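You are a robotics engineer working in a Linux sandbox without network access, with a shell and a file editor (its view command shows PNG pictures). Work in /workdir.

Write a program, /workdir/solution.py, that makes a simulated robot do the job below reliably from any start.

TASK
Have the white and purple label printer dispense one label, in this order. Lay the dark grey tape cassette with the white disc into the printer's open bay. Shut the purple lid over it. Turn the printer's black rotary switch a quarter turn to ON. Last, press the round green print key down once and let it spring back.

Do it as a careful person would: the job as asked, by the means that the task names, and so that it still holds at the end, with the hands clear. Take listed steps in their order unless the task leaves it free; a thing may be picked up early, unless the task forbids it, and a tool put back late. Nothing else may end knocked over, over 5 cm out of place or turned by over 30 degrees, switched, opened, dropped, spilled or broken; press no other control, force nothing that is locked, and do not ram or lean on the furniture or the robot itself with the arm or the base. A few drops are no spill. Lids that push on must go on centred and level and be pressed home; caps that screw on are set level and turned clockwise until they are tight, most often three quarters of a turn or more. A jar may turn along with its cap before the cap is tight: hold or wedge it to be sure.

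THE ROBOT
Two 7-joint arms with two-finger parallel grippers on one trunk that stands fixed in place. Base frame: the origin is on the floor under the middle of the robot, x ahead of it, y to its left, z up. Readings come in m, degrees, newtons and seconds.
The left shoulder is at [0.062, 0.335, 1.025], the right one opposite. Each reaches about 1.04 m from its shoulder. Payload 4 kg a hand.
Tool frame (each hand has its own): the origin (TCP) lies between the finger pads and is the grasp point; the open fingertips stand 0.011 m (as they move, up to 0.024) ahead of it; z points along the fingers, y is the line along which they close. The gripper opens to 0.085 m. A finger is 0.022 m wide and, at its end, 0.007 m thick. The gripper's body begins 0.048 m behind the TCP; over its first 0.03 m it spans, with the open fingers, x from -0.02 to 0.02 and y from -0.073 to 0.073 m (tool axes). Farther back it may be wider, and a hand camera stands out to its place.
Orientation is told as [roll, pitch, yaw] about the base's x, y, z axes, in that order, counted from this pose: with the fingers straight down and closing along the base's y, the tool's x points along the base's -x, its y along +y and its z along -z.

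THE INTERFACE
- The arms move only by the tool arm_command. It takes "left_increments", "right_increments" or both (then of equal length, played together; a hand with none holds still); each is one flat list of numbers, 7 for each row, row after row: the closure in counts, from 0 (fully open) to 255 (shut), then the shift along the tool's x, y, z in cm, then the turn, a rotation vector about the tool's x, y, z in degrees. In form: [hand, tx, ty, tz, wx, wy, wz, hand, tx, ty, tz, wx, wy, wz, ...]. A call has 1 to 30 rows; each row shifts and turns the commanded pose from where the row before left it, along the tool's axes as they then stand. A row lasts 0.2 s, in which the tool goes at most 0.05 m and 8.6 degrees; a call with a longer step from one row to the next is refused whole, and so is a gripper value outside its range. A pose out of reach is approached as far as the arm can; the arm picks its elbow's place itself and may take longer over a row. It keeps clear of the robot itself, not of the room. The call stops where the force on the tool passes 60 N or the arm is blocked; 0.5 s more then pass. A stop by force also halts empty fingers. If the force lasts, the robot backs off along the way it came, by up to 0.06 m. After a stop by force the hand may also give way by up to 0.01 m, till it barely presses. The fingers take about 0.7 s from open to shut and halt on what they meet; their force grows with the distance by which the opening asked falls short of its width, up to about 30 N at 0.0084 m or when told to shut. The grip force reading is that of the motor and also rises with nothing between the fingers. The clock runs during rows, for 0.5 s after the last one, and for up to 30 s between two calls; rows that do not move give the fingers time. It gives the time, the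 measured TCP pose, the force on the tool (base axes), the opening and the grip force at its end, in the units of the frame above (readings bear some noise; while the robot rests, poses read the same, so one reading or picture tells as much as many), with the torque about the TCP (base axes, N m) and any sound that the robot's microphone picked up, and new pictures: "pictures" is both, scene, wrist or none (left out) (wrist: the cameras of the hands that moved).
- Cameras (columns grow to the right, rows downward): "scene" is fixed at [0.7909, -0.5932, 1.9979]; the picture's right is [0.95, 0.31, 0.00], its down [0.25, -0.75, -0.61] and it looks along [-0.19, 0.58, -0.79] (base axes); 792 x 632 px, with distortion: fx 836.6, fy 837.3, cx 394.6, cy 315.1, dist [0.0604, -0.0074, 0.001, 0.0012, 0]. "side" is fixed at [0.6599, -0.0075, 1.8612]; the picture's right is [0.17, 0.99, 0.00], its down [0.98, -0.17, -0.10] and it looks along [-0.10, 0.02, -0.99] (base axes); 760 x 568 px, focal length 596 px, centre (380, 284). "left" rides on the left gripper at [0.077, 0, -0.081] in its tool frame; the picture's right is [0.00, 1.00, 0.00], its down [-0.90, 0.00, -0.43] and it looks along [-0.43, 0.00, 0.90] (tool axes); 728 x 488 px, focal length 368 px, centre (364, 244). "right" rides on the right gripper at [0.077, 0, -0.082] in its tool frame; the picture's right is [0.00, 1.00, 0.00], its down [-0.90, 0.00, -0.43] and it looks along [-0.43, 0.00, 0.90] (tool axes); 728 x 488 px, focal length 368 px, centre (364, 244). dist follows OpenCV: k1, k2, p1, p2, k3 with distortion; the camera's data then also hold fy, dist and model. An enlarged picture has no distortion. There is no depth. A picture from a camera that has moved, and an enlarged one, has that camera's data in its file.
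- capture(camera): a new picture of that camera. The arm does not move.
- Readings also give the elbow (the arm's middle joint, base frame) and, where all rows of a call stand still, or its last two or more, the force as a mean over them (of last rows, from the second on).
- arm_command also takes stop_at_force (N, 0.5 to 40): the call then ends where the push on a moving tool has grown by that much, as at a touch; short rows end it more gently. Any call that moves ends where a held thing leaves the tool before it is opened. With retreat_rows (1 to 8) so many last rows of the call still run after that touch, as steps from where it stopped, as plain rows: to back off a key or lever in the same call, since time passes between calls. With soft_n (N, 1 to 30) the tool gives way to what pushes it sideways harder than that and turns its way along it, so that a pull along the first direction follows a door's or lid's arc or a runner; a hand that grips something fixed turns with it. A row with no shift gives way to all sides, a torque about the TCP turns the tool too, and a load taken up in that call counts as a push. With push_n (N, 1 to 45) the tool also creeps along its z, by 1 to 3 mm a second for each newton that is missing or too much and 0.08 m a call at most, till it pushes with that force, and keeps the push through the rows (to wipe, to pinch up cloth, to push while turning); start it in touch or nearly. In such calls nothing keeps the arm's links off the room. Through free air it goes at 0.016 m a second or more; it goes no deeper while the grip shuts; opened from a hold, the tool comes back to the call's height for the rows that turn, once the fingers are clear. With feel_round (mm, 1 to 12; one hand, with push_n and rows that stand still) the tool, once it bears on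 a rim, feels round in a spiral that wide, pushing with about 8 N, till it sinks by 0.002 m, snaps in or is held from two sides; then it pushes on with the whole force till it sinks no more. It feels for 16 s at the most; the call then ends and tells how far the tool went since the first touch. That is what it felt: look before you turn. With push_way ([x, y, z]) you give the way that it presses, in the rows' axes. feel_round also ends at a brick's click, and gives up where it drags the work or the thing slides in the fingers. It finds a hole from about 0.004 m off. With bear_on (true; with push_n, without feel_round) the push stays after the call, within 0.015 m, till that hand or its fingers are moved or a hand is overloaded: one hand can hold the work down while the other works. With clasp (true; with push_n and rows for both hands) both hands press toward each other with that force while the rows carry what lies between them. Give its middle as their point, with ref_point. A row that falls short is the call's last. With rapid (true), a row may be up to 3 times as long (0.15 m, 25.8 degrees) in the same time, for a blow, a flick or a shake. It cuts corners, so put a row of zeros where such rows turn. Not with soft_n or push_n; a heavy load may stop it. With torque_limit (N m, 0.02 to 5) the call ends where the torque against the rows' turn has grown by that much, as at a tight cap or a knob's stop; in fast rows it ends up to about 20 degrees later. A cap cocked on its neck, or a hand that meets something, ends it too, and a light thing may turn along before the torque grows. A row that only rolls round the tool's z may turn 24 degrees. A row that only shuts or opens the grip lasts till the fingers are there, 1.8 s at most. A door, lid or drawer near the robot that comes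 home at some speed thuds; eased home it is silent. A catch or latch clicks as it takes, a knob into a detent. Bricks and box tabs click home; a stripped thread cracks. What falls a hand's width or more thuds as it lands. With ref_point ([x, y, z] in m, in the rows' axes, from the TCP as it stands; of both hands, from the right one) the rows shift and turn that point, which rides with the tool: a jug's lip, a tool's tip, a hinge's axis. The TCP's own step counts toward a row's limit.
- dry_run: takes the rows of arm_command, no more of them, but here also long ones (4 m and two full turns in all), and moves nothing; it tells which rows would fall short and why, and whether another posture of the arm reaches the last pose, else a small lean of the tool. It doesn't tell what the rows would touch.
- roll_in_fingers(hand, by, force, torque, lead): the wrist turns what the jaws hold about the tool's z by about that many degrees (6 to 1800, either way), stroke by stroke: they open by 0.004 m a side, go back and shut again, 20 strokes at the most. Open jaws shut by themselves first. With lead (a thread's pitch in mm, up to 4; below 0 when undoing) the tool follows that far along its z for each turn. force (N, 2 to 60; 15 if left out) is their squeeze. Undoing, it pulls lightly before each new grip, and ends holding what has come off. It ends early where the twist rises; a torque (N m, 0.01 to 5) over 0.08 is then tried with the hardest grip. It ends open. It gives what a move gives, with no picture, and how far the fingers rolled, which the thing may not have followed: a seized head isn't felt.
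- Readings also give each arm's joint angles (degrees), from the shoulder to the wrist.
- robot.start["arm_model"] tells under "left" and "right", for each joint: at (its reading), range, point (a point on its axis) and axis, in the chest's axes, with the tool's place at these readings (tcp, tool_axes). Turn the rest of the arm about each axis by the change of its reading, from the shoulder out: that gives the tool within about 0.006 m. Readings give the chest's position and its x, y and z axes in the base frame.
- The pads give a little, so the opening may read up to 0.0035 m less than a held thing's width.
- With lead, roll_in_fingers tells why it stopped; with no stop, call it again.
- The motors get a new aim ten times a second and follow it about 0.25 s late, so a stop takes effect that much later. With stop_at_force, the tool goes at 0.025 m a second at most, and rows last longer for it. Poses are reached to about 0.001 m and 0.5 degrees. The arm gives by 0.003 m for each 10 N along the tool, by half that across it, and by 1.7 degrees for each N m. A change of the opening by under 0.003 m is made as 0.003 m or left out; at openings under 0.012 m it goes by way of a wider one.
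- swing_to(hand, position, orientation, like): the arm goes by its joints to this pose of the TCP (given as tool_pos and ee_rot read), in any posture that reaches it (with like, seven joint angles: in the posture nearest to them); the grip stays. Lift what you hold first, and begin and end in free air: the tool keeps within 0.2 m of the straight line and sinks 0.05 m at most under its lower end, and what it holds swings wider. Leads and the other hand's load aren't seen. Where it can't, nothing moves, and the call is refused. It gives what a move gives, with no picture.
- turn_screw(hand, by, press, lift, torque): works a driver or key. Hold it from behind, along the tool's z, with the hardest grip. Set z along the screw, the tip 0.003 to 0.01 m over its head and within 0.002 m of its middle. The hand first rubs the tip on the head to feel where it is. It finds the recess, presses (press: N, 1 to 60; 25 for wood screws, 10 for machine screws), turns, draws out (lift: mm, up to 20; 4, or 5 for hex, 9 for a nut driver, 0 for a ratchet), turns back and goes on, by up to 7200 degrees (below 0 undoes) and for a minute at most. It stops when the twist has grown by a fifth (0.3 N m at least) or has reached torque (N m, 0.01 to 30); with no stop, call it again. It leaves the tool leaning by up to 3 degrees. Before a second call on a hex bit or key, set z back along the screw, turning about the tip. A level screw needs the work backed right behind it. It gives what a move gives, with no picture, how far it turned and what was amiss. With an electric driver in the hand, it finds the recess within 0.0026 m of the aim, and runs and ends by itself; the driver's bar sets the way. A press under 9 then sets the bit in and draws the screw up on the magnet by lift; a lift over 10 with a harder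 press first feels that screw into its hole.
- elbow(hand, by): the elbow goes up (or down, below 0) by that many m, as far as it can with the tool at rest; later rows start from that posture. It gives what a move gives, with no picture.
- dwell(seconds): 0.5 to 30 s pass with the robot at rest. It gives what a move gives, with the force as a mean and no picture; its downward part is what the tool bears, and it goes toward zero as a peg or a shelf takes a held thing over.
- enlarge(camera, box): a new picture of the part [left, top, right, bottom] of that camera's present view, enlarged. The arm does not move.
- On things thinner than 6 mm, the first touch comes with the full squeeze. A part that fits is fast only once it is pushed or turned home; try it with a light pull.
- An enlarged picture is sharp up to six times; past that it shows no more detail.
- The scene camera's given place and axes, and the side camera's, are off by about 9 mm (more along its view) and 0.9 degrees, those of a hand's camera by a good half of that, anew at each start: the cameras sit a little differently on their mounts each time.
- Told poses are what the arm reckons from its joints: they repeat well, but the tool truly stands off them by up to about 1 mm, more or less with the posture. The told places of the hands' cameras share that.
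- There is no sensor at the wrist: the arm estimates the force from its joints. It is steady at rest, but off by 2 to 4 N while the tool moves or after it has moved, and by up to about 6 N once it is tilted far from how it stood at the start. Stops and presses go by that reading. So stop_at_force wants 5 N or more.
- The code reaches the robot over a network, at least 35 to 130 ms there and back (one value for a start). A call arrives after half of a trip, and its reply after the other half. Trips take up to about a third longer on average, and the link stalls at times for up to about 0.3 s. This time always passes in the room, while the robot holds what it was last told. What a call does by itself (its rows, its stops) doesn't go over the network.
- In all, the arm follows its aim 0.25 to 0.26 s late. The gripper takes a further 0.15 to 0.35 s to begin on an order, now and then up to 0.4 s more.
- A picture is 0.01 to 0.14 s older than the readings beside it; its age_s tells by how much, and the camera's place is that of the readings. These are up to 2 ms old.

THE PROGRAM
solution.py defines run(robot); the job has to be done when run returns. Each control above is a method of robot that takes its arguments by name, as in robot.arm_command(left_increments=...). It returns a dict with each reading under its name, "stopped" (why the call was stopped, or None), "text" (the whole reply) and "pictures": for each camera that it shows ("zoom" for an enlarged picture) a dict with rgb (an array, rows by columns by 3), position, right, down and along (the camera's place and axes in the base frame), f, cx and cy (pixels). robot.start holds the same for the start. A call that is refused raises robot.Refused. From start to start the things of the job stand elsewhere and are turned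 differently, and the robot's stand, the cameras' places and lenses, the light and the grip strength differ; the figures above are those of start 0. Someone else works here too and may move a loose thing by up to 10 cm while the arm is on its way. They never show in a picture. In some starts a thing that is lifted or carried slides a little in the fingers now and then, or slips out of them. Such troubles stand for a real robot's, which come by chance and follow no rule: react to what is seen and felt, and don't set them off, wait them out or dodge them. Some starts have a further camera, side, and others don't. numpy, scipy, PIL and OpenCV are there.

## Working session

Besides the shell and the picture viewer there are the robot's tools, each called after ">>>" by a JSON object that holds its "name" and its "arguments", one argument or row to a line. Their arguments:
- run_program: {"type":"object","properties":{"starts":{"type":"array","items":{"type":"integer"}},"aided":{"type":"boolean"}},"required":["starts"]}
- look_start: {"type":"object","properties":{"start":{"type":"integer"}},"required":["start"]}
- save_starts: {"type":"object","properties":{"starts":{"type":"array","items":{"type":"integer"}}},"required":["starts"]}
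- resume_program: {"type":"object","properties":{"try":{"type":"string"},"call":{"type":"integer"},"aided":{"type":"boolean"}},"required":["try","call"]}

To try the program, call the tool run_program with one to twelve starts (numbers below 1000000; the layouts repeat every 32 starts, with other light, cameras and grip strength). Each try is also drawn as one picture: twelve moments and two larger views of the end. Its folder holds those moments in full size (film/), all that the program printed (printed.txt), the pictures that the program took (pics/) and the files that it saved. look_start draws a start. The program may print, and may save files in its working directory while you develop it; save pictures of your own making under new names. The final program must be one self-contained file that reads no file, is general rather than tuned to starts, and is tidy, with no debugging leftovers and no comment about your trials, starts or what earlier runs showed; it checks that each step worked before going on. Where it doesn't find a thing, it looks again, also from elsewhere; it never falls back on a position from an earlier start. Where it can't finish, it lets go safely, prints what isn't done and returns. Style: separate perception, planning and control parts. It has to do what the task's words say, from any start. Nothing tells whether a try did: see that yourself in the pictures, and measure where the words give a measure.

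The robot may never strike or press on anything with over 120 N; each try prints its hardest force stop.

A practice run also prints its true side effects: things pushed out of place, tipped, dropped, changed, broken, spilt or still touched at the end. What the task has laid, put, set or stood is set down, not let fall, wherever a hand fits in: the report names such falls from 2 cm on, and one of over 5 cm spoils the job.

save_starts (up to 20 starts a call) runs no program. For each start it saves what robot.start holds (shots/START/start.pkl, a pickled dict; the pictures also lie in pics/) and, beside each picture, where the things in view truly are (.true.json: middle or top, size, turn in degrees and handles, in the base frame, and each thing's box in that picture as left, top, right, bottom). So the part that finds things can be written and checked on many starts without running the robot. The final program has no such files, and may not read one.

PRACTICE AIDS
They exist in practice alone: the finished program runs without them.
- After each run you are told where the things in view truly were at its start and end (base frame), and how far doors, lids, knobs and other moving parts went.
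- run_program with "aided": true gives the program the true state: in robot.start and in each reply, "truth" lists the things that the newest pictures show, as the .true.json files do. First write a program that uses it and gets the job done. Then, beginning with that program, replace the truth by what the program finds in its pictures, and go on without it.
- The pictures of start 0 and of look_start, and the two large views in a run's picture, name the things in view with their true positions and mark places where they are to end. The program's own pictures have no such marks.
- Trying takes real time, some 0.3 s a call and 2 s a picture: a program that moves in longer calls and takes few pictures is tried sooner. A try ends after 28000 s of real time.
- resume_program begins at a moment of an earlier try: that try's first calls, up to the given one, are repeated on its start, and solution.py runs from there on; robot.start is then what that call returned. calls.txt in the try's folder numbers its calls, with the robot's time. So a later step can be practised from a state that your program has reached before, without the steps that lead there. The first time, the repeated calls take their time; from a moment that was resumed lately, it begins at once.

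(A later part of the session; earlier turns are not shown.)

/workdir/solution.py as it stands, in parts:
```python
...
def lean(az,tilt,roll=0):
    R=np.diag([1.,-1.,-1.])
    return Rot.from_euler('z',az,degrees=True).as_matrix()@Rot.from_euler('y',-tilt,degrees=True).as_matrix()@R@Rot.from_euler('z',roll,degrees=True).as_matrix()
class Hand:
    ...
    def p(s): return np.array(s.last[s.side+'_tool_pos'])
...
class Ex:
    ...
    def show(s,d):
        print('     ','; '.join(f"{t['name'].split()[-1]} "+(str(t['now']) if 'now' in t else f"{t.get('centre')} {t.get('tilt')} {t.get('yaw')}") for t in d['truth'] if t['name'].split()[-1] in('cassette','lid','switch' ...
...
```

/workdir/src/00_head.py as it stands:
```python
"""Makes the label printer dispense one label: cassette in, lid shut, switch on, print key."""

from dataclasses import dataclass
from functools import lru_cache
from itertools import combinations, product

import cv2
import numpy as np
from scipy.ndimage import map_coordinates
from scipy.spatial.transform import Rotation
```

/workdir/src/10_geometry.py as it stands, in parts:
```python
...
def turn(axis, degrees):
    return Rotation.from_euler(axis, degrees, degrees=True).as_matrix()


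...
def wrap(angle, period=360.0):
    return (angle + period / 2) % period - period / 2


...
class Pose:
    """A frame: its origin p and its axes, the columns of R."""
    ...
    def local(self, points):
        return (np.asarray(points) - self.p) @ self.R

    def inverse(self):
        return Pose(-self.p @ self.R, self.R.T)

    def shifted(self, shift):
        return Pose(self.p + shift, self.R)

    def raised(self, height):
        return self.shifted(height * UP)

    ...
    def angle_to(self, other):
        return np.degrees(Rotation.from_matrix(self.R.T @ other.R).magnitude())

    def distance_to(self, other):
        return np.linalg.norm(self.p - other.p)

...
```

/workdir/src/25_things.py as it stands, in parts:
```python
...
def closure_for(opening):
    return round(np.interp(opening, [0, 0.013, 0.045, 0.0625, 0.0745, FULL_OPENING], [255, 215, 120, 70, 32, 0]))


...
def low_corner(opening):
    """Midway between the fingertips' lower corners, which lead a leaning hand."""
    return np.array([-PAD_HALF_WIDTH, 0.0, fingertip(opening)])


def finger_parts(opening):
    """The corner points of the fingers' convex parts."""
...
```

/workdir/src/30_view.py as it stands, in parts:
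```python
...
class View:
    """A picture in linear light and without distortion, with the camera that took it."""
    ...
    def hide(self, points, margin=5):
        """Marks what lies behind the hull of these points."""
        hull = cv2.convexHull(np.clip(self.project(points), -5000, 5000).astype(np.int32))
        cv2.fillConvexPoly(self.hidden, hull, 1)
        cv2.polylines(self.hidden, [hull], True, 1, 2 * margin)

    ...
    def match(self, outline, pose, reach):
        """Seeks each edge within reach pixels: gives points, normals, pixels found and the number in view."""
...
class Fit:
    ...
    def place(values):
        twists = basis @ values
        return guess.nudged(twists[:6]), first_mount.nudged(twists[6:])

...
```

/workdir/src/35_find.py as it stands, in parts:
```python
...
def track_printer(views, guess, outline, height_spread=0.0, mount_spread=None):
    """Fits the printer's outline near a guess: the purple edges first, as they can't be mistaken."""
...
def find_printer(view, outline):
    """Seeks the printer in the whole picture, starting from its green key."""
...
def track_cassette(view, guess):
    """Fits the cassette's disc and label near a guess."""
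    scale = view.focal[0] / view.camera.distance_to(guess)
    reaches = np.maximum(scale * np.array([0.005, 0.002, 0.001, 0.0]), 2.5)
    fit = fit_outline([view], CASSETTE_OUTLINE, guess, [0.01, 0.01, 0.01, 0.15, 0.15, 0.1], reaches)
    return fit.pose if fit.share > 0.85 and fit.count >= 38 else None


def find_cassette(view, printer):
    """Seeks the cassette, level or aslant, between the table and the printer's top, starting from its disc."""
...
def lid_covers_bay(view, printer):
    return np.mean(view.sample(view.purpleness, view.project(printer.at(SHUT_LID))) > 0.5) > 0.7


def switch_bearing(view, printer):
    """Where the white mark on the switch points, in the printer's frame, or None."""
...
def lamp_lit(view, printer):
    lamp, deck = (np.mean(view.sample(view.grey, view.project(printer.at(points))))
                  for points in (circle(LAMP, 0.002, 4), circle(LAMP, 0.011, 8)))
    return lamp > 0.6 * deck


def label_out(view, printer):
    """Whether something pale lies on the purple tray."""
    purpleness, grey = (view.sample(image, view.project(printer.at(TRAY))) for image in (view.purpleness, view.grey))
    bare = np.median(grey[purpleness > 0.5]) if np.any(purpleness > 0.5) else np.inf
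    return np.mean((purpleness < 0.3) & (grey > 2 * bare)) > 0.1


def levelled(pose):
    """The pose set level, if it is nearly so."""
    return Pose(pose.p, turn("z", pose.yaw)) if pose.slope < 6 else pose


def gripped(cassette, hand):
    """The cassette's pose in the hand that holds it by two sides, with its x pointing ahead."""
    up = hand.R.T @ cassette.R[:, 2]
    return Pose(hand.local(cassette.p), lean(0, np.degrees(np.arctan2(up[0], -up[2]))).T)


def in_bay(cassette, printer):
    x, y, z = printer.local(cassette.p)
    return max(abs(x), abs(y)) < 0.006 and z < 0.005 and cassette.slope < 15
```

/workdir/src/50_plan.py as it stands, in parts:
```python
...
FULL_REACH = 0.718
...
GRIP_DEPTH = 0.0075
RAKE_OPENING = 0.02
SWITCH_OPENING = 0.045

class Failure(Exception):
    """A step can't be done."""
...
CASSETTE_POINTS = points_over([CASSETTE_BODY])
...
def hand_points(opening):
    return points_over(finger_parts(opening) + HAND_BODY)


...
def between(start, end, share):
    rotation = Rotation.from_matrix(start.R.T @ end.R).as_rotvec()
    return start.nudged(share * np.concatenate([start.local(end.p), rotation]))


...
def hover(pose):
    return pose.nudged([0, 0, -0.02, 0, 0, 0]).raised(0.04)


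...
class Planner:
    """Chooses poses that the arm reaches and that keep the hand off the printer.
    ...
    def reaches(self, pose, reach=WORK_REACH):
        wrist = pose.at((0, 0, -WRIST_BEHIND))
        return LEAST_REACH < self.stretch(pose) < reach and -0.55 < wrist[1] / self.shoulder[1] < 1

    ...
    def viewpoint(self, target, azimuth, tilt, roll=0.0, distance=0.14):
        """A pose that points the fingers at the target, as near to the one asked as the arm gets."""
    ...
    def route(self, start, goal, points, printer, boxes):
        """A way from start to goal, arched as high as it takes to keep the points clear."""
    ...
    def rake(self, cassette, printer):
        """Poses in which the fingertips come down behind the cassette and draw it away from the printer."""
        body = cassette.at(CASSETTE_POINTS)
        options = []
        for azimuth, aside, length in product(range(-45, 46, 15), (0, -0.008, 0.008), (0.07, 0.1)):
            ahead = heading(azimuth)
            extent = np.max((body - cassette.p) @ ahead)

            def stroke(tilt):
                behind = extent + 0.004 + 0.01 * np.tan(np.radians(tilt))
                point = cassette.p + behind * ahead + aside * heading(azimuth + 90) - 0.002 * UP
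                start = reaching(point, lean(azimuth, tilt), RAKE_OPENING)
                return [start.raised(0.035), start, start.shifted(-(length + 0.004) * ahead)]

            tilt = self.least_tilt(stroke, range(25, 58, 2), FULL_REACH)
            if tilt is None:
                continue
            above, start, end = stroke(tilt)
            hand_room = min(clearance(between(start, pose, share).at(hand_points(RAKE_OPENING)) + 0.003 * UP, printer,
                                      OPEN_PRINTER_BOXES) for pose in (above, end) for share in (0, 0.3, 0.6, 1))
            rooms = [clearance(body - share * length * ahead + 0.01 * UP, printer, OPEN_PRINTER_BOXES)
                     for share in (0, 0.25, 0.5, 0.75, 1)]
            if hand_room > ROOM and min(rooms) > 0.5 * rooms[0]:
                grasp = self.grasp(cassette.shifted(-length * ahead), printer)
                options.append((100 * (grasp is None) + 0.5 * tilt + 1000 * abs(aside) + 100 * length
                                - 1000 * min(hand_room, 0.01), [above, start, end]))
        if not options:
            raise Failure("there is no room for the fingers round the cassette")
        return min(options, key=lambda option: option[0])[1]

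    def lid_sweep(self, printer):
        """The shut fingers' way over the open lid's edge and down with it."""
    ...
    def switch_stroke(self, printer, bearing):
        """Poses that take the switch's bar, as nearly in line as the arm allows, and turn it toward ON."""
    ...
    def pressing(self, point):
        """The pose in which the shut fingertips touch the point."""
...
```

```bash
cd /workdir && python3 - <<'E'
s=open('src/50_plan.py').read()
s=s.replace("- 1000 * min(hand_room, 0.01), [above","- 1000 * (min(hand_room, 0.01) + min(*rooms, 0.02)), [above")
open('src/50_plan.py','w').write(s)
E
cat > src/70_arm.py <<'E'
# ------------------------------------------------------------------- control

HARDEST_PRESS = 52.0


class Setback(Exception):
    """A step went wrong in a way that another try may mend."""


class Arm:
    """Moves one hand and keeps its latest readings."""

    def __init__(self, robot, side):
        self.robot, self.side = robot, side
        self.reading = robot.start
        self.aim = self.pose
        self.closure = 0
        self.clicks = 0
        joints = robot.start["arm_model"][side]["point"]
        chest = Pose(robot.start["chest position"], np.transpose(robot.start["chest axes"]))
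        self.shoulder = chest.at((*joints[0][:2], joints[1][2]))

    def read(self, name):
        return self.reading[f"{self.side}_{name}"]

    @property
    def pose(self):
        return Pose(self.read("tool_pos"), turn("xyz", self.read("ee_rot")) @ np.diag([-1.0, 1.0, -1.0]))

    @property
    def opening(self):
        return self.read("gripper_width")

    @property
    def push(self):
        return self.read("contact_force")[2]

    @property
    def tip(self):
        return self.pose.at(low_corner(self.opening))

    def follow(self, poses, step=0.04, swing=7.0, **options):
        """Leads the hand through these poses; tells whether it went on unstopped."""
        rows = []
        for pose in poses:
            count = int(max(self.aim.distance_to(pose) / step, self.aim.angle_to(pose) / swing)) + 1
            for remaining in range(count, 0, -1):
                ahead = between(self.aim, pose, 1 / remaining)
                rotation = Rotation.from_matrix(self.aim.R.T @ ahead.R).as_rotvec(degrees=True)
                rows.append([self.closure, *100 * self.aim.local(ahead.p), *rotation])
                self.aim = ahead
        for first in range(0, len(rows), 30):
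            options[f"{self.side}_increments"] = np.round(rows[first:first + 30], 4).ravel().tolist()
            self.reading = self.robot.arm_command(**options)
            self.clicks += "click" in self.reading["text"]
            if self.reading["stopped"]:
                self.aim = self.pose
                return False
        return True

    def travel(self, poses, **options):
        """Goes through free air, and makes up for what the arm falls short at the end."""
        self.aim = self.pose
        if not self.follow(poses, **options):
            raise Setback(f"the hand was stopped on its way ({self.reading['stopped']})")
        for _ in range(2):
            if self.pose.distance_to(poses[-1]) > 0.0005 or self.pose.angle_to(poses[-1]) > 0.5:
                self.aim = self.pose
                self.follow(poses[-1:], **options)

    def lift(self, height):
        self.follow([self.aim.raised(height)], step=0.015)

    def open_to(self, opening):
        if closure_for(opening) != self.closure:
            self.closure = closure_for(opening)
            self.follow([self.aim])

    def picture(self):
        self.follow([self.aim], pictures="wrist")
        return self.reading["pictures"][self.side]

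    def press(self, is_home, deepest):
        """Presses straight down in steps till is_home(), then one step more, and backs off the same way.

        Under load the arm gives both up and outward, so the aim is drawn in to match.
        """
        start, spot = self.aim, self.pose
        levers = spot.p - np.array([self.shoulder, self.read("elbow"), spot.at((0, 0, -WRIST_BEHIND))])
        give = np.cross(np.cross(levers, UP), levers).sum(axis=0)
        level, home = spot.p[2], False
        while not home and self.push < HARDEST_PRESS and spot.p[2] - self.pose.p[2] < deepest:
            home = is_home()
            level -= 0.0015 + 0.06 * max(self.pose.p[2] - level, 0)
            sunk = self.pose.p[2] - spot.p[2]
            if not self.follow([start.shifted(sunk * UP - (self.pose.p[2] - level) * give / give[2])]):
                break
        home = home or is_home()
        self.follow([start], step=0.01)
        return home


class Eyes:
    """Takes pictures, and keeps how the hand's camera truly sits and where the printer stands."""

    def __init__(self, robot, arm):
        self.robot, self.arm = robot, arm
        self.mount = Pose()
        self.printer = None
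        self.outline = OPEN_PRINTER_OUTLINE

    def view(self):
        view = View(self.arm.picture(), self.mount)
        for part in finger_parts(self.arm.opening):
            view.hide(self.arm.pose.at(part), 8)
        return view

    def room_views(self):
        for camera in ("side", "scene"):
            if camera in self.robot.start["pictures"]:
                yield View(self.robot.capture(camera=camera)["pictures"][camera])

    def calibrate(self, views):
        """Fits the camera's seat and the printer's place together to views from several sides."""
        fit = track_printer(views, self.printer, self.outline, 0.02, [0.004, 0.004, 0.007, 0.008, 0.008, 0.008])
        if fit is None or fit.share < 0.75:
            return False
        self.printer, self.mount = fit.pose, fit.mount
        return True

    def follow_printer(self, view):
        """Updates the printer's place on the table; tells whether this view shows it."""
        fit = track_printer([view], self.printer, self.outline)
        found = fit is None and find_printer(view, self.outline)
        if found:
            fit = track_printer([view], found.raised(self.printer.p[2] - found.p[2]), self.outline)
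        if fit:
            self.printer = fit.pose
        return fit is not None

    def cassette(self, view, guess=None):
        return (guess and track_cassette(view, guess)) or find_cassette(view, self.printer)


E
cat > src/80_job.py <<'E'
class Job:
    """The steps of the job, done with the left hand. Each looks first, and checks its result."""

    def __init__(self, robot):
        self.arm, self.idle_arm = Arm(robot, "left"), Arm(robot, "right")
        self.eyes = Eyes(robot, self.arm)
        self.planner = Planner(self.arm.shoulder)
        self.boxes = OPEN_PRINTER_BOXES
        self.last_seen = None
        self.held = None

    @property
    def printer(self):
        return self.eyes.printer

    def attempt(self, step, tries):
        for _ in range(tries):
            try:
                return step()
            except Setback as setback:
                print(f"Setback: {setback}.")
                self.let_go()
        raise Failure(f"{tries} tries went wrong")

    def go(self, pose):
        points = hand_points(round(self.arm.opening, 2))
        if self.held:
            points = np.vstack([points, self.held.at(CASSETTE_POINTS)])
        self.arm.travel(self.planner.route(self.arm.pose, pose, points, self.printer, self.boxes))

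    def look_at(self, target, tilt=25.0, distance=0.16):
        """A view of the target from the open hand; None where the arm can't get one."""
        pose = self.planner.viewpoint(target, self.planner.azimuth(target), tilt, distance=distance)
        if pose is None:
            return None
        self.arm.open_to(FULL_OPENING)
        self.go(pose)
        return self.eyes.view()

    def get_ready(self):
        """Swings the idle arm out of the way and turns the working hand's camera to the top."""
        idle, shoulder = self.idle_arm, Pose(self.idle_arm.shoulder)
        x, y, _ = shoulder.local(idle.pose.p)
        inward = max(np.degrees(np.arctan2(y, x)), 0)
        idle.follow([shoulder @ Pose(R=turn("z", -angle)) @ shoulder.inverse() @ idle.pose
                     for angle in np.linspace(0, inward, 6)])
        self.arm.follow([self.arm.pose @ Pose(R=turn("z", -roll)) for roll in (90, 180)], swing=23)

    def outlooks(self):
        """Views of the whole table: from the room's cameras, then from the raised hand."""
        yield from self.eyes.room_views()
        self.arm.open_to(FULL_OPENING)
        for azimuth, tilt in ((-20, 55), (-45, 55), (0, 55), (-20, 35)):
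            ahead = self.arm.shoulder + (0.55, -0.25, 0.17)
            self.arm.travel([Pose(ahead, lean(azimuth, tilt))])
            yield self.eyes.view()

    def seek_printer(self):
        return next(filter(None, (find_printer(view, self.eyes.outline) for view in self.outlooks())), None)

    def survey(self):
        """Finds the printer, and calibrates the hand's camera on it."""
        self.eyes.printer = self.seek_printer()
        view = self.printer and self.look_at(self.printer.at(PRINTER_MIDDLE), distance=0.2)
        closer = view and find_printer(view, self.eyes.outline)
        if not closer:
            raise Setback("the printer wasn't found within reach")
        self.eyes.printer = closer
        views = []
        for angles in ((-10, 45, 40), (10, 62, 0), (-10, 45, -40), (0, 40, 0), (-15, 25, 0)):
            pose = self.planner.viewpoint(self.printer.at(PRINTER_MIDDLE), *angles)
            if pose:
                self.go(pose)
                views.append(self.eyes.view())
        if len(views) < 3 or not self.eyes.calibrate(views):
            raise Setback("the views of the printer don't agree")

    def inspect_printer(self):
        """A close view of the whole printer, which also updates its place."""
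        for tilt in (35, 45, 25):
            view = self.look_at(self.printer.at(PRINTER_MIDDLE), tilt, 0.14)
            if view and self.eyes.follow_printer(view):
                return view
            found = self.seek_printer()
            if found:
                self.eyes.printer = found.raised(self.printer.p[2] - found.p[2])
        raise Failure("the printer is lost from sight")

    def cassette_hints(self):
        """Rough places of the cassette, the cheapest to get first."""
        yield self.last_seen
        for view in self.eyes.room_views():
            yield self.eyes.cassette(view)
        for x, y in ((-0.08, -0.03), (-0.25, 0), (-0.22, -0.2), (-0.03, -0.2), (-0.22, 0.15), (-0.03, 0.15)):
            view = self.look_at(self.printer.at((x, y, TABLE_LEVEL)), distance=0.28)
            yield view and self.eyes.cassette(view)

    def seek_cassette(self):
        for hint in filter(None, self.cassette_hints()):
            lowest = self.printer.p[2] + TABLE_LEVEL + CASSETTE_HEIGHT / 2
            for tilt in (25, 40):
                view = self.look_at(np.append(hint.p[:2], max(hint.p[2], lowest)), tilt)
                cassette = view and self.eyes.cassette(view, hint)
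                if cassette:
                    self.last_seen = cassette
                    return levelled(cassette)
        raise Setback("the cassette wasn't found")

    def load_cassette(self):
        self.inspect_printer()
        for _ in range(5):
            cassette = self.seek_cassette()
            if in_bay(cassette, self.printer):
                return self.seat()
            grasp = self.planner.grasp(cassette, self.printer)
            if grasp is None:
                self.rake(cassette)
                continue
            self.pick(cassette, grasp)
            if grasp.fits_bay:
                self.lay_into_bay()
            else:
                self.set_down()
        raise Setback("the cassette hasn't come to lie in the bay")

    def confirm(self, cassette, tolerance):
        """Looks again at the cassette from where the hand is, and gives its place if it is still there."""
        seen = self.eyes.cassette(self.eyes.view(), cassette)
        self.last_seen = seen or self.last_seen
        if seen is None or seen.distance_to(cassette) > tolerance or abs(wrap(seen.yaw - cassette.yaw)) > 5:
            raise Setback("the cassette isn't where it was")
        return levelled(seen)

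    def rake(self, cassette):
        above, start, end = self.planner.rake(cassette, self.printer)
        self.confirm(cassette, 0.005)
        self.arm.open_to(RAKE_OPENING)
        self.go(above)
        self.arm.travel([start], step=0.005, stop_at_force=8)
        self.arm.follow([end], step=0.005, stop_at_force=12)
        self.arm.follow([between(self.arm.aim, above, 0.1)])
        self.arm.lift(0.04)
        self.last_seen = cassette.shifted(end.p - start.p)

    def pick(self, cassette, grasp):
        self.arm.open_to(grasp.opening)
        self.go(hover(grasp.pose))
        seen = self.confirm(cassette, 0.006)
        self.arm.travel([seen @ cassette.inverse() @ grasp.pose], step=0.005, stop_at_force=8)
        self.confirm(seen, 0.004)
        self.arm.open_to(0)
        if not CASSETTE_WIDTH - 0.005 < self.arm.opening < CASSETTE_WIDTH + (0.002 if grasp.fits_bay else 0.012):
            raise Setback("the fingers missed the cassette's sides")
        self.held = gripped(seen, self.arm.pose)
        self.arm.lift(0.018)
        self.check_hold()

    def check_hold(self):
        """Measures how the cassette sits in the fingers; gives the view, with the cassette masked."""
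        view = self.eyes.view()
        if self.arm.opening < CASSETTE_WIDTH - 0.008:
            raise Setback("the cassette has slipped out of the fingers")
        seen = self.eyes.cassette(view, self.last_seen.shifted(self.arm.pose.at(self.held.p) - self.last_seen.p))
        if seen:
            self.last_seen, self.held = seen, gripped(seen, self.arm.pose)
        view.hide((self.arm.pose @ self.held).at(CASSETTE_BODY))
        return view

    def holding_at(self, point):
        """The hand's pose that has the held cassette level and square to the printer at this point of its frame."""
        return self.printer @ Pose(point) @ self.held.inverse()

    def carry(self, point):
        pose = self.holding_at(point)
        if not self.planner.reaches(pose, FULL_REACH):
            raise Setback("the cassette has turned too far in the fingers")
        before = self.arm.pose
        try:
            self.go(pose)
        finally:
            self.last_seen = self.arm.pose @ before.inverse() @ self.last_seen

    def lay_into_bay(self):
        over_bay = np.array([0, 0, CASSETTE_HEIGHT / 2 + 0.012])
        self.carry(FORECOURT + 0.018 * UP)
        self.carry((*FORECOURT[:2], over_bay[2]))
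        for _ in range(5):
            if not self.eyes.follow_printer(self.check_hold()):
                raise Setback("the printer isn't where it was")
            pose = self.holding_at(over_bay)
            if pose.distance_to(self.arm.pose) < 0.0012 and pose.angle_to(self.arm.pose) < 3:
                break
            self.carry(over_bay)
        self.arm.follow([self.arm.aim.raised(-self.printer.local(self.arm.tip)[2] - 0.002)], step=0.003, stop_at_force=7)
        self.check_hold()
        if not in_bay(self.last_seen, self.printer):
            raise Setback("the cassette has caught on the bay's rim")
        self.release()

    def set_down(self):
        """Sets the held cassette down in front of the printer."""
        self.check_hold()
        self.go(self.holding_at(FORECOURT + 0.018 * UP))
        self.arm.follow([self.holding_at(FORECOURT - 0.003 * UP)], step=0.003, stop_at_force=7)
        self.last_seen = self.arm.pose @ self.held
        self.release()

    def release(self):
        self.held = None
        self.arm.open_to(min(self.arm.opening + 0.01, FULL_OPENING))
        self.arm.follow([hover(self.arm.aim)], step=0.015)

    def let_go(self):
        """Leaves the hand empty and off the things."""
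        if self.held and self.arm.opening > CASSETTE_WIDTH - 0.008:
            self.arm.lift(0.015)
            with suppress(Setback):
                return self.set_down()
        self.release()

    def press_on(self, point, is_home, deepest):
        """Presses with the shut fingertips on a point of the printer's frame."""
        pose = self.planner.pressing(self.printer.at(point))
        self.arm.open_to(0)
        self.go(pose.raised(0.02))
        self.arm.travel([pose.raised(0.003)], step=0.005, stop_at_force=8)
        home = self.arm.press(is_home, 0.003 + deepest)
        self.arm.lift(0.03)
        return home

    def tip_height(self):
        return self.printer.local(self.arm.tip)[2]

    def seat(self):
        """Presses the cassette down onto the bay's floor."""
        seated = BAY_FLOOR + CASSETTE_HEIGHT
        top = self.printer.local(self.last_seen.p)[2] + CASSETTE_HEIGHT / 2 + 0.003
        self.press_on((0, 0, top), lambda: self.tip_height() < seated + 0.0025 and self.arm.push > 12, top - seated + 0.005)
        cassette = self.eyes.cassette(self.inspect_printer(), self.last_seen)
        if cassette is None or self.printer.local(cassette.at(CASSETTE_BODY))[:, 2].max() > 0.001:
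            raise Setback("the cassette isn't flat on the bay's floor")

    def shut_lid(self):
        sweep = self.planner.lid_sweep(self.printer)
        clicks = self.arm.clicks
        self.arm.open_to(0)
        self.go(sweep[0])
        self.arm.travel(sweep[1:2])
        self.arm.follow(sweep[2:], step=0.008)
        latched = self.arm.press(lambda: self.arm.clicks > clicks, 0.016) or self.arm.push > HARDEST_PRESS
        self.arm.lift(0.03)
        self.eyes.outline = PRINTER_OUTLINE
        if not (lid_covers_bay(self.inspect_printer(), self.printer) and latched):
            raise Setback("the lid hasn't latched")
        self.boxes = PRINTER_BOXES

    def turn_switch(self):
        for _ in range(4):
            view = self.inspect_printer()
            bearing = switch_bearing(view, self.printer)
            if bearing is None:
                raise Setback("the switch's mark can't be made out")
            if bearing < SWITCH_ON + 8 and lamp_lit(view, self.printer):
                return
            stroke = self.planner.switch_stroke(self.printer, bearing)
            self.arm.open_to(SWITCH_OPENING)
            self.go(stroke[0].raised(0.03))
            self.arm.travel(stroke[:1], step=0.005, stop_at_force=8)
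            self.arm.open_to(0)
            if self.arm.opening < 0.005:
                raise Setback("the fingers missed the switch")
            self.arm.follow(stroke[1:])
            self.arm.open_to(SWITCH_OPENING)
            self.arm.lift(0.03)
        raise Setback("the switch hasn't come to ON")

    def print_label(self):
        clicks = self.arm.clicks
        pressed = self.press_on(KEY_TOP, lambda: self.arm.clicks > clicks, KEY_TRAVEL + 0.003)
        for _ in range(3):
            if label_out(self.inspect_printer(), self.printer):
                return
        if pressed:
            raise Failure("the key was pressed, but no label is to be seen")
        raise Setback("the key didn't go down")

    def withdraw(self):
        with suppress(Setback):
            self.look_at(self.printer.at(PRINTER_MIDDLE), 35, 0.25)


def run(robot):
    job = Job(robot)
    steps = [("find the printer", job.survey, 3),
             ("lay the cassette into the bay", job.load_cassette, 8),
             ("shut the lid", job.shut_lid, 3),
             ("turn the switch to ON", job.turn_switch, 2),
             ("press the print key", job.print_label, 2)]
    try:
        job.get_ready()
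        while steps:
            job.attempt(*steps[0][1:])
            steps.pop(0)
        print("The label is out.")
    except (Failure, robot.Refused) as failure:
        print(f"Stopped, as {failure}. Not done: {', '.join(name for name, _, _ in steps)}.")
        with suppress(robot.Refused):
            job.let_go()
    if job.printer:
        job.withdraw()
E
python3 - <<'E'
s=open('/workdir/src/00_head.py').read()
s=s.replace("from dataclasses","from contextlib import suppress\nfrom dataclasses")
open('/workdir/src/00_head.py','w').write(s)
s=open('/workdir/src/50_plan.py').read()
s=s.replace("RAKE_OPENING = 0.02\n","FORECOURT = np.array([PRINTER_FRONT - 0.06, 0.0, TABLE_LEVEL + CASSETTE_HEIGHT / 2])\nRAKE_OPENING = 0.02\n")
open('/workdir/src/50_plan.py','w').write(s)
E
cat > dev/trace.py <<'E'


# ---- development tracing
import sys as _sys, pickle as _pk, time as _time
_plain_run = run
class _Proxy:
    def __init__(s, r):
        s.r = r; s.start = r.start; s.Refused = r.Refused; s.f = open('trace.txt', 'w'); s.n = 0; s.views = []; s.job = None
    def log(s, *a): print(*a, file=s.f, flush=True)
    def where(s):
        f = _sys._getframe(2); out = []
        while f:
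            if f.f_code.co_name not in ('run', 'attempt', 'follow', '<module>', '<genexpr>') and f.f_code.co_filename == _plain_run.__code__.co_filename: out.append(f.f_code.co_name)
            f = f.f_back
        return '/'.join(out[::-1][:4])
    def truth(s, d):
        if d.get('truth') and d.get('pictures'):
            s.log('      T', '; '.join(f"{t['name'].split()[-1]} " + (str(t['now']) if 'now' in t else f"{t.get('centre', t.get('top'))} {t.get('tilt','')} {t.get('yaw')}") for t in d['truth'] if t['name'].split()[-1] in ('cassette', 'lid', 'switch', 'key', 'bay') and 'ceil' not in t['name']))
    def arm_command(s, **k):
        d = s.r.arm_command(**k); s.n += 1
        h = 'left' if 'left_increments' in k else 'right'
        R = turn('xyz', d[h + '_ee_rot']) @ np.diag([-1., 1, -1]); z = R[:, 2]
        s.log(s.n, f"t{d['clock']}", s.where(), f"r{len(k[h + '_increments']) // 7}", d[h + '_tool_pos'], f"az{np.degrees(np.arctan2(z[1], z[0])):.1f} t{np.degrees(np.arccos(-z[2])):.1f}", 'F', d[h + '_contact_force'], 'w', d[h + '_gripper_width'], 'q', [round(x) for x in d[h + '_joint angles']], 'el', np.round(d[h + '_elbow'], 2).tolist(), d['stopped'] or '', *[l for l in d['text'].split('\n') if not l.startswith(('left', 'right', 'chest', 'clock', 'stopped', 'truth')) and 'pics/' not in l and l.strip()])
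        s.truth(d)
        return d
    def capture(s, **k):
        d = s.r.capture(**k); s.n += 1; s.log(s.n, 'capture', k); s.truth(d); return d
def _p(p): return None if p is None else f"{np.round(p.p, 4).tolist()} yaw {p.yaw:.1f} slope {p.slope:.1f}"
def _spy(P, owner, name, show):
    get = (lambda: owner[name]) if isinstance(owner, dict) else (lambda: getattr(owner, name))
    old = get()
    def new(*a, **k):
        r = old(*a, **k); P.log('      >', name, show(r, a)); return r
    owner.__setitem__(name, new) if isinstance(owner, dict) else setattr(owner, name, new)
def run(robot):
    P = _Proxy(robot); G = globals()
    _spy(P, G, 'track_printer', lambda r, a: r and f"{_p(r.pose)} share {r.share:.2f} n {r.count}")
    _spy(P, Eyes, 'cassette', lambda r, a: _p(r))
    for n in ('switch_bearing', 'lamp_lit', 'label_out', 'lid_covers_bay'): _spy(P, G, n, lambda r, a: r)
    old = Eyes.view
    def view(self):
        v = old(self); a = self.arm
        P.views.append(dict(n=P.n, where=P.where(), p=a.pose.p, R=a.pose.R, w=a.opening, pic=dict(a.reading['pictures'][a.side]), truth=a.reading.get('truth'), mount=(self.mount.p, self.mount.R), printer=self.printer and (self.printer.p, self.printer.R)))
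        return v
    Eyes.view = view
    t0 = _time.process_time()
    try: _plain_run(P)
    finally:
        _pk.dump(P.views, open('views.pkl', 'wb')); P.log('cpu', _time.process_time() - t0)
E
cat > build.sh <<'E'
#!/bin/bash
cd /workdir
cat src/*.py > solution.py
[ "$1" = dev ] && cat dev/trace.py >> solution.py
python3 -m pyflakes solution.py 2>/dev/null; python3 -c "import ast;ast.parse(open('solution.py').read())"; awk 'length>120{print FILENAME": "FNR" too long"}' src/*.py; wc -l solution.py
E
chmod +x build.sh; ./build.sh dev
```

```text
src/30_view.py: 72 too long
src/80_job.py: 194 too long
src/80_job.py: 238 too long
1199 solution.py
```

>>> {"name": "run_program", "arguments": {
  "starts": [1],
  "aided": true
}}

```text
start 1: the program ran to its end; ended at 256 s after 183 calls; force stops 0; side effects: none; picture: runs/012_start1/film.png
truly, at the start (base frame, m): tape cassette middle [0.565, -0.046, 0.888], turned -120.0 degrees; label printer cassette bay top [0.83, 0.06, 0.92], turned -90.0 degrees; label printer lid middle [0.887, 0.06, 0.984], turned to 110.0 degrees (shut 0.0, open 110.0); label printer switch middle [0.83, -0.025, 0.953], turned to 0.0 degrees (shut 0.0, open 90.0); label printer print key middle [0.755, -0.03, 0.921], slid to -0.0 (shut 0.0, open 0.005); ceiling light switch middle [0.48, 0.467, 1.2], turned to 7.0 degrees (shut -7.0, open 7.0); painted finger plate middle [0.57, -0.12, 0.884], turned 0.0 degrees; spliced lead middle [0.57, -0.2, 0.885], turned 5.0 degrees; hot-air stand nozzle middle [0.702, -0.38, 1.153], slid to 0.0 (shut 0.0, open 0.1)
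truly, at the end (base frame, m): label printer cassette bay top [0.834, 0.06, 0.92], turned -93.0 degrees; label printer lid middle [0.83, 0.061, 0.943], turned to -0.0 degrees (shut 0.0, open 110.0); label printer switch middle [0.831, -0.025, 0.953], turned to 90.0 degrees (shut 0.0, open 90.0); label printer print key middle [0.755, -0.026, 0.921], slid to -0.0 (shut 0.0, open 0.005); label printer middle [0.804, 0.044, 0.91], turned -93.0 degrees; hot-air stand nozzle middle [0.702, -0.38, 1.153], slid to 0.0 (shut 0.0, open 0.1); painted finger plate middle [0.57, -0.12, 0.884], turned 0.0 degrees; spliced lead middle [0.57, -0.2, 0.885], turned 5.0 degrees; crimps drawer middle [1.026, 0.068, 1.257], slid to 0.0 (shut 0.0, open 0.1); sleeves drawer middle [1.026, 0.164, 1.257], slid to -0.0 (shut 0.0, open 0.1); twelve volt bulb middle [0.6, -0.55, 0.906], turned -90.0 degrees; electric bench wire drawer middle [0.688, -0.04, 0.738], slid to 0.0 (shut 0.0, open 0.351); six volt bulb middle [0.6, -0.6, 0.903], turned -90.0 degrees; label printer cord middle [1.019, -0.053, 0.907]; hot-air stand dial middle [0.777, -0.416, 0.928], turned to 0.0 degrees (shut 0.0, open 120.0)
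truly, parts that move: label printer lid turns from 0 (shut) to 110 (open) degrees: 110 at the start, -0 to 110 on the way, -0 at the end; label printer switch turns from 0 (shut) to 90 (open) degrees: 0 at the start, 0 to 90 on the way, 90 at the end; label printer print key slides from 0 (shut) to 5 (open) mm: -0 at the start, -0 to 4.4 on the way, -0 at the end; ceiling light switch turns from -7 (shut) to 7 (open) degrees: 7 at the start, 7 to 7 on the way, 7 at the end; hot-air stand nozzle slides from 0 (shut) to 100 (open) mm: 0 at the start, 0 to 0 on the way, 0 at the end; hot-air stand dial turns from 0 (shut) to 120 (open) degrees: 0 at the start, 0 to 0 on the way, 0 at the end; crimps drawer slides from 0 (shut) to 100 (open) mm: 0 at the start, 0 to 0 on the way, 0 at the end; sleeves drawer slides from 0 (shut) to 100 (open) mm: -0 at the start, -0 to -0 on the way, -0 at the end
The label is out.
```

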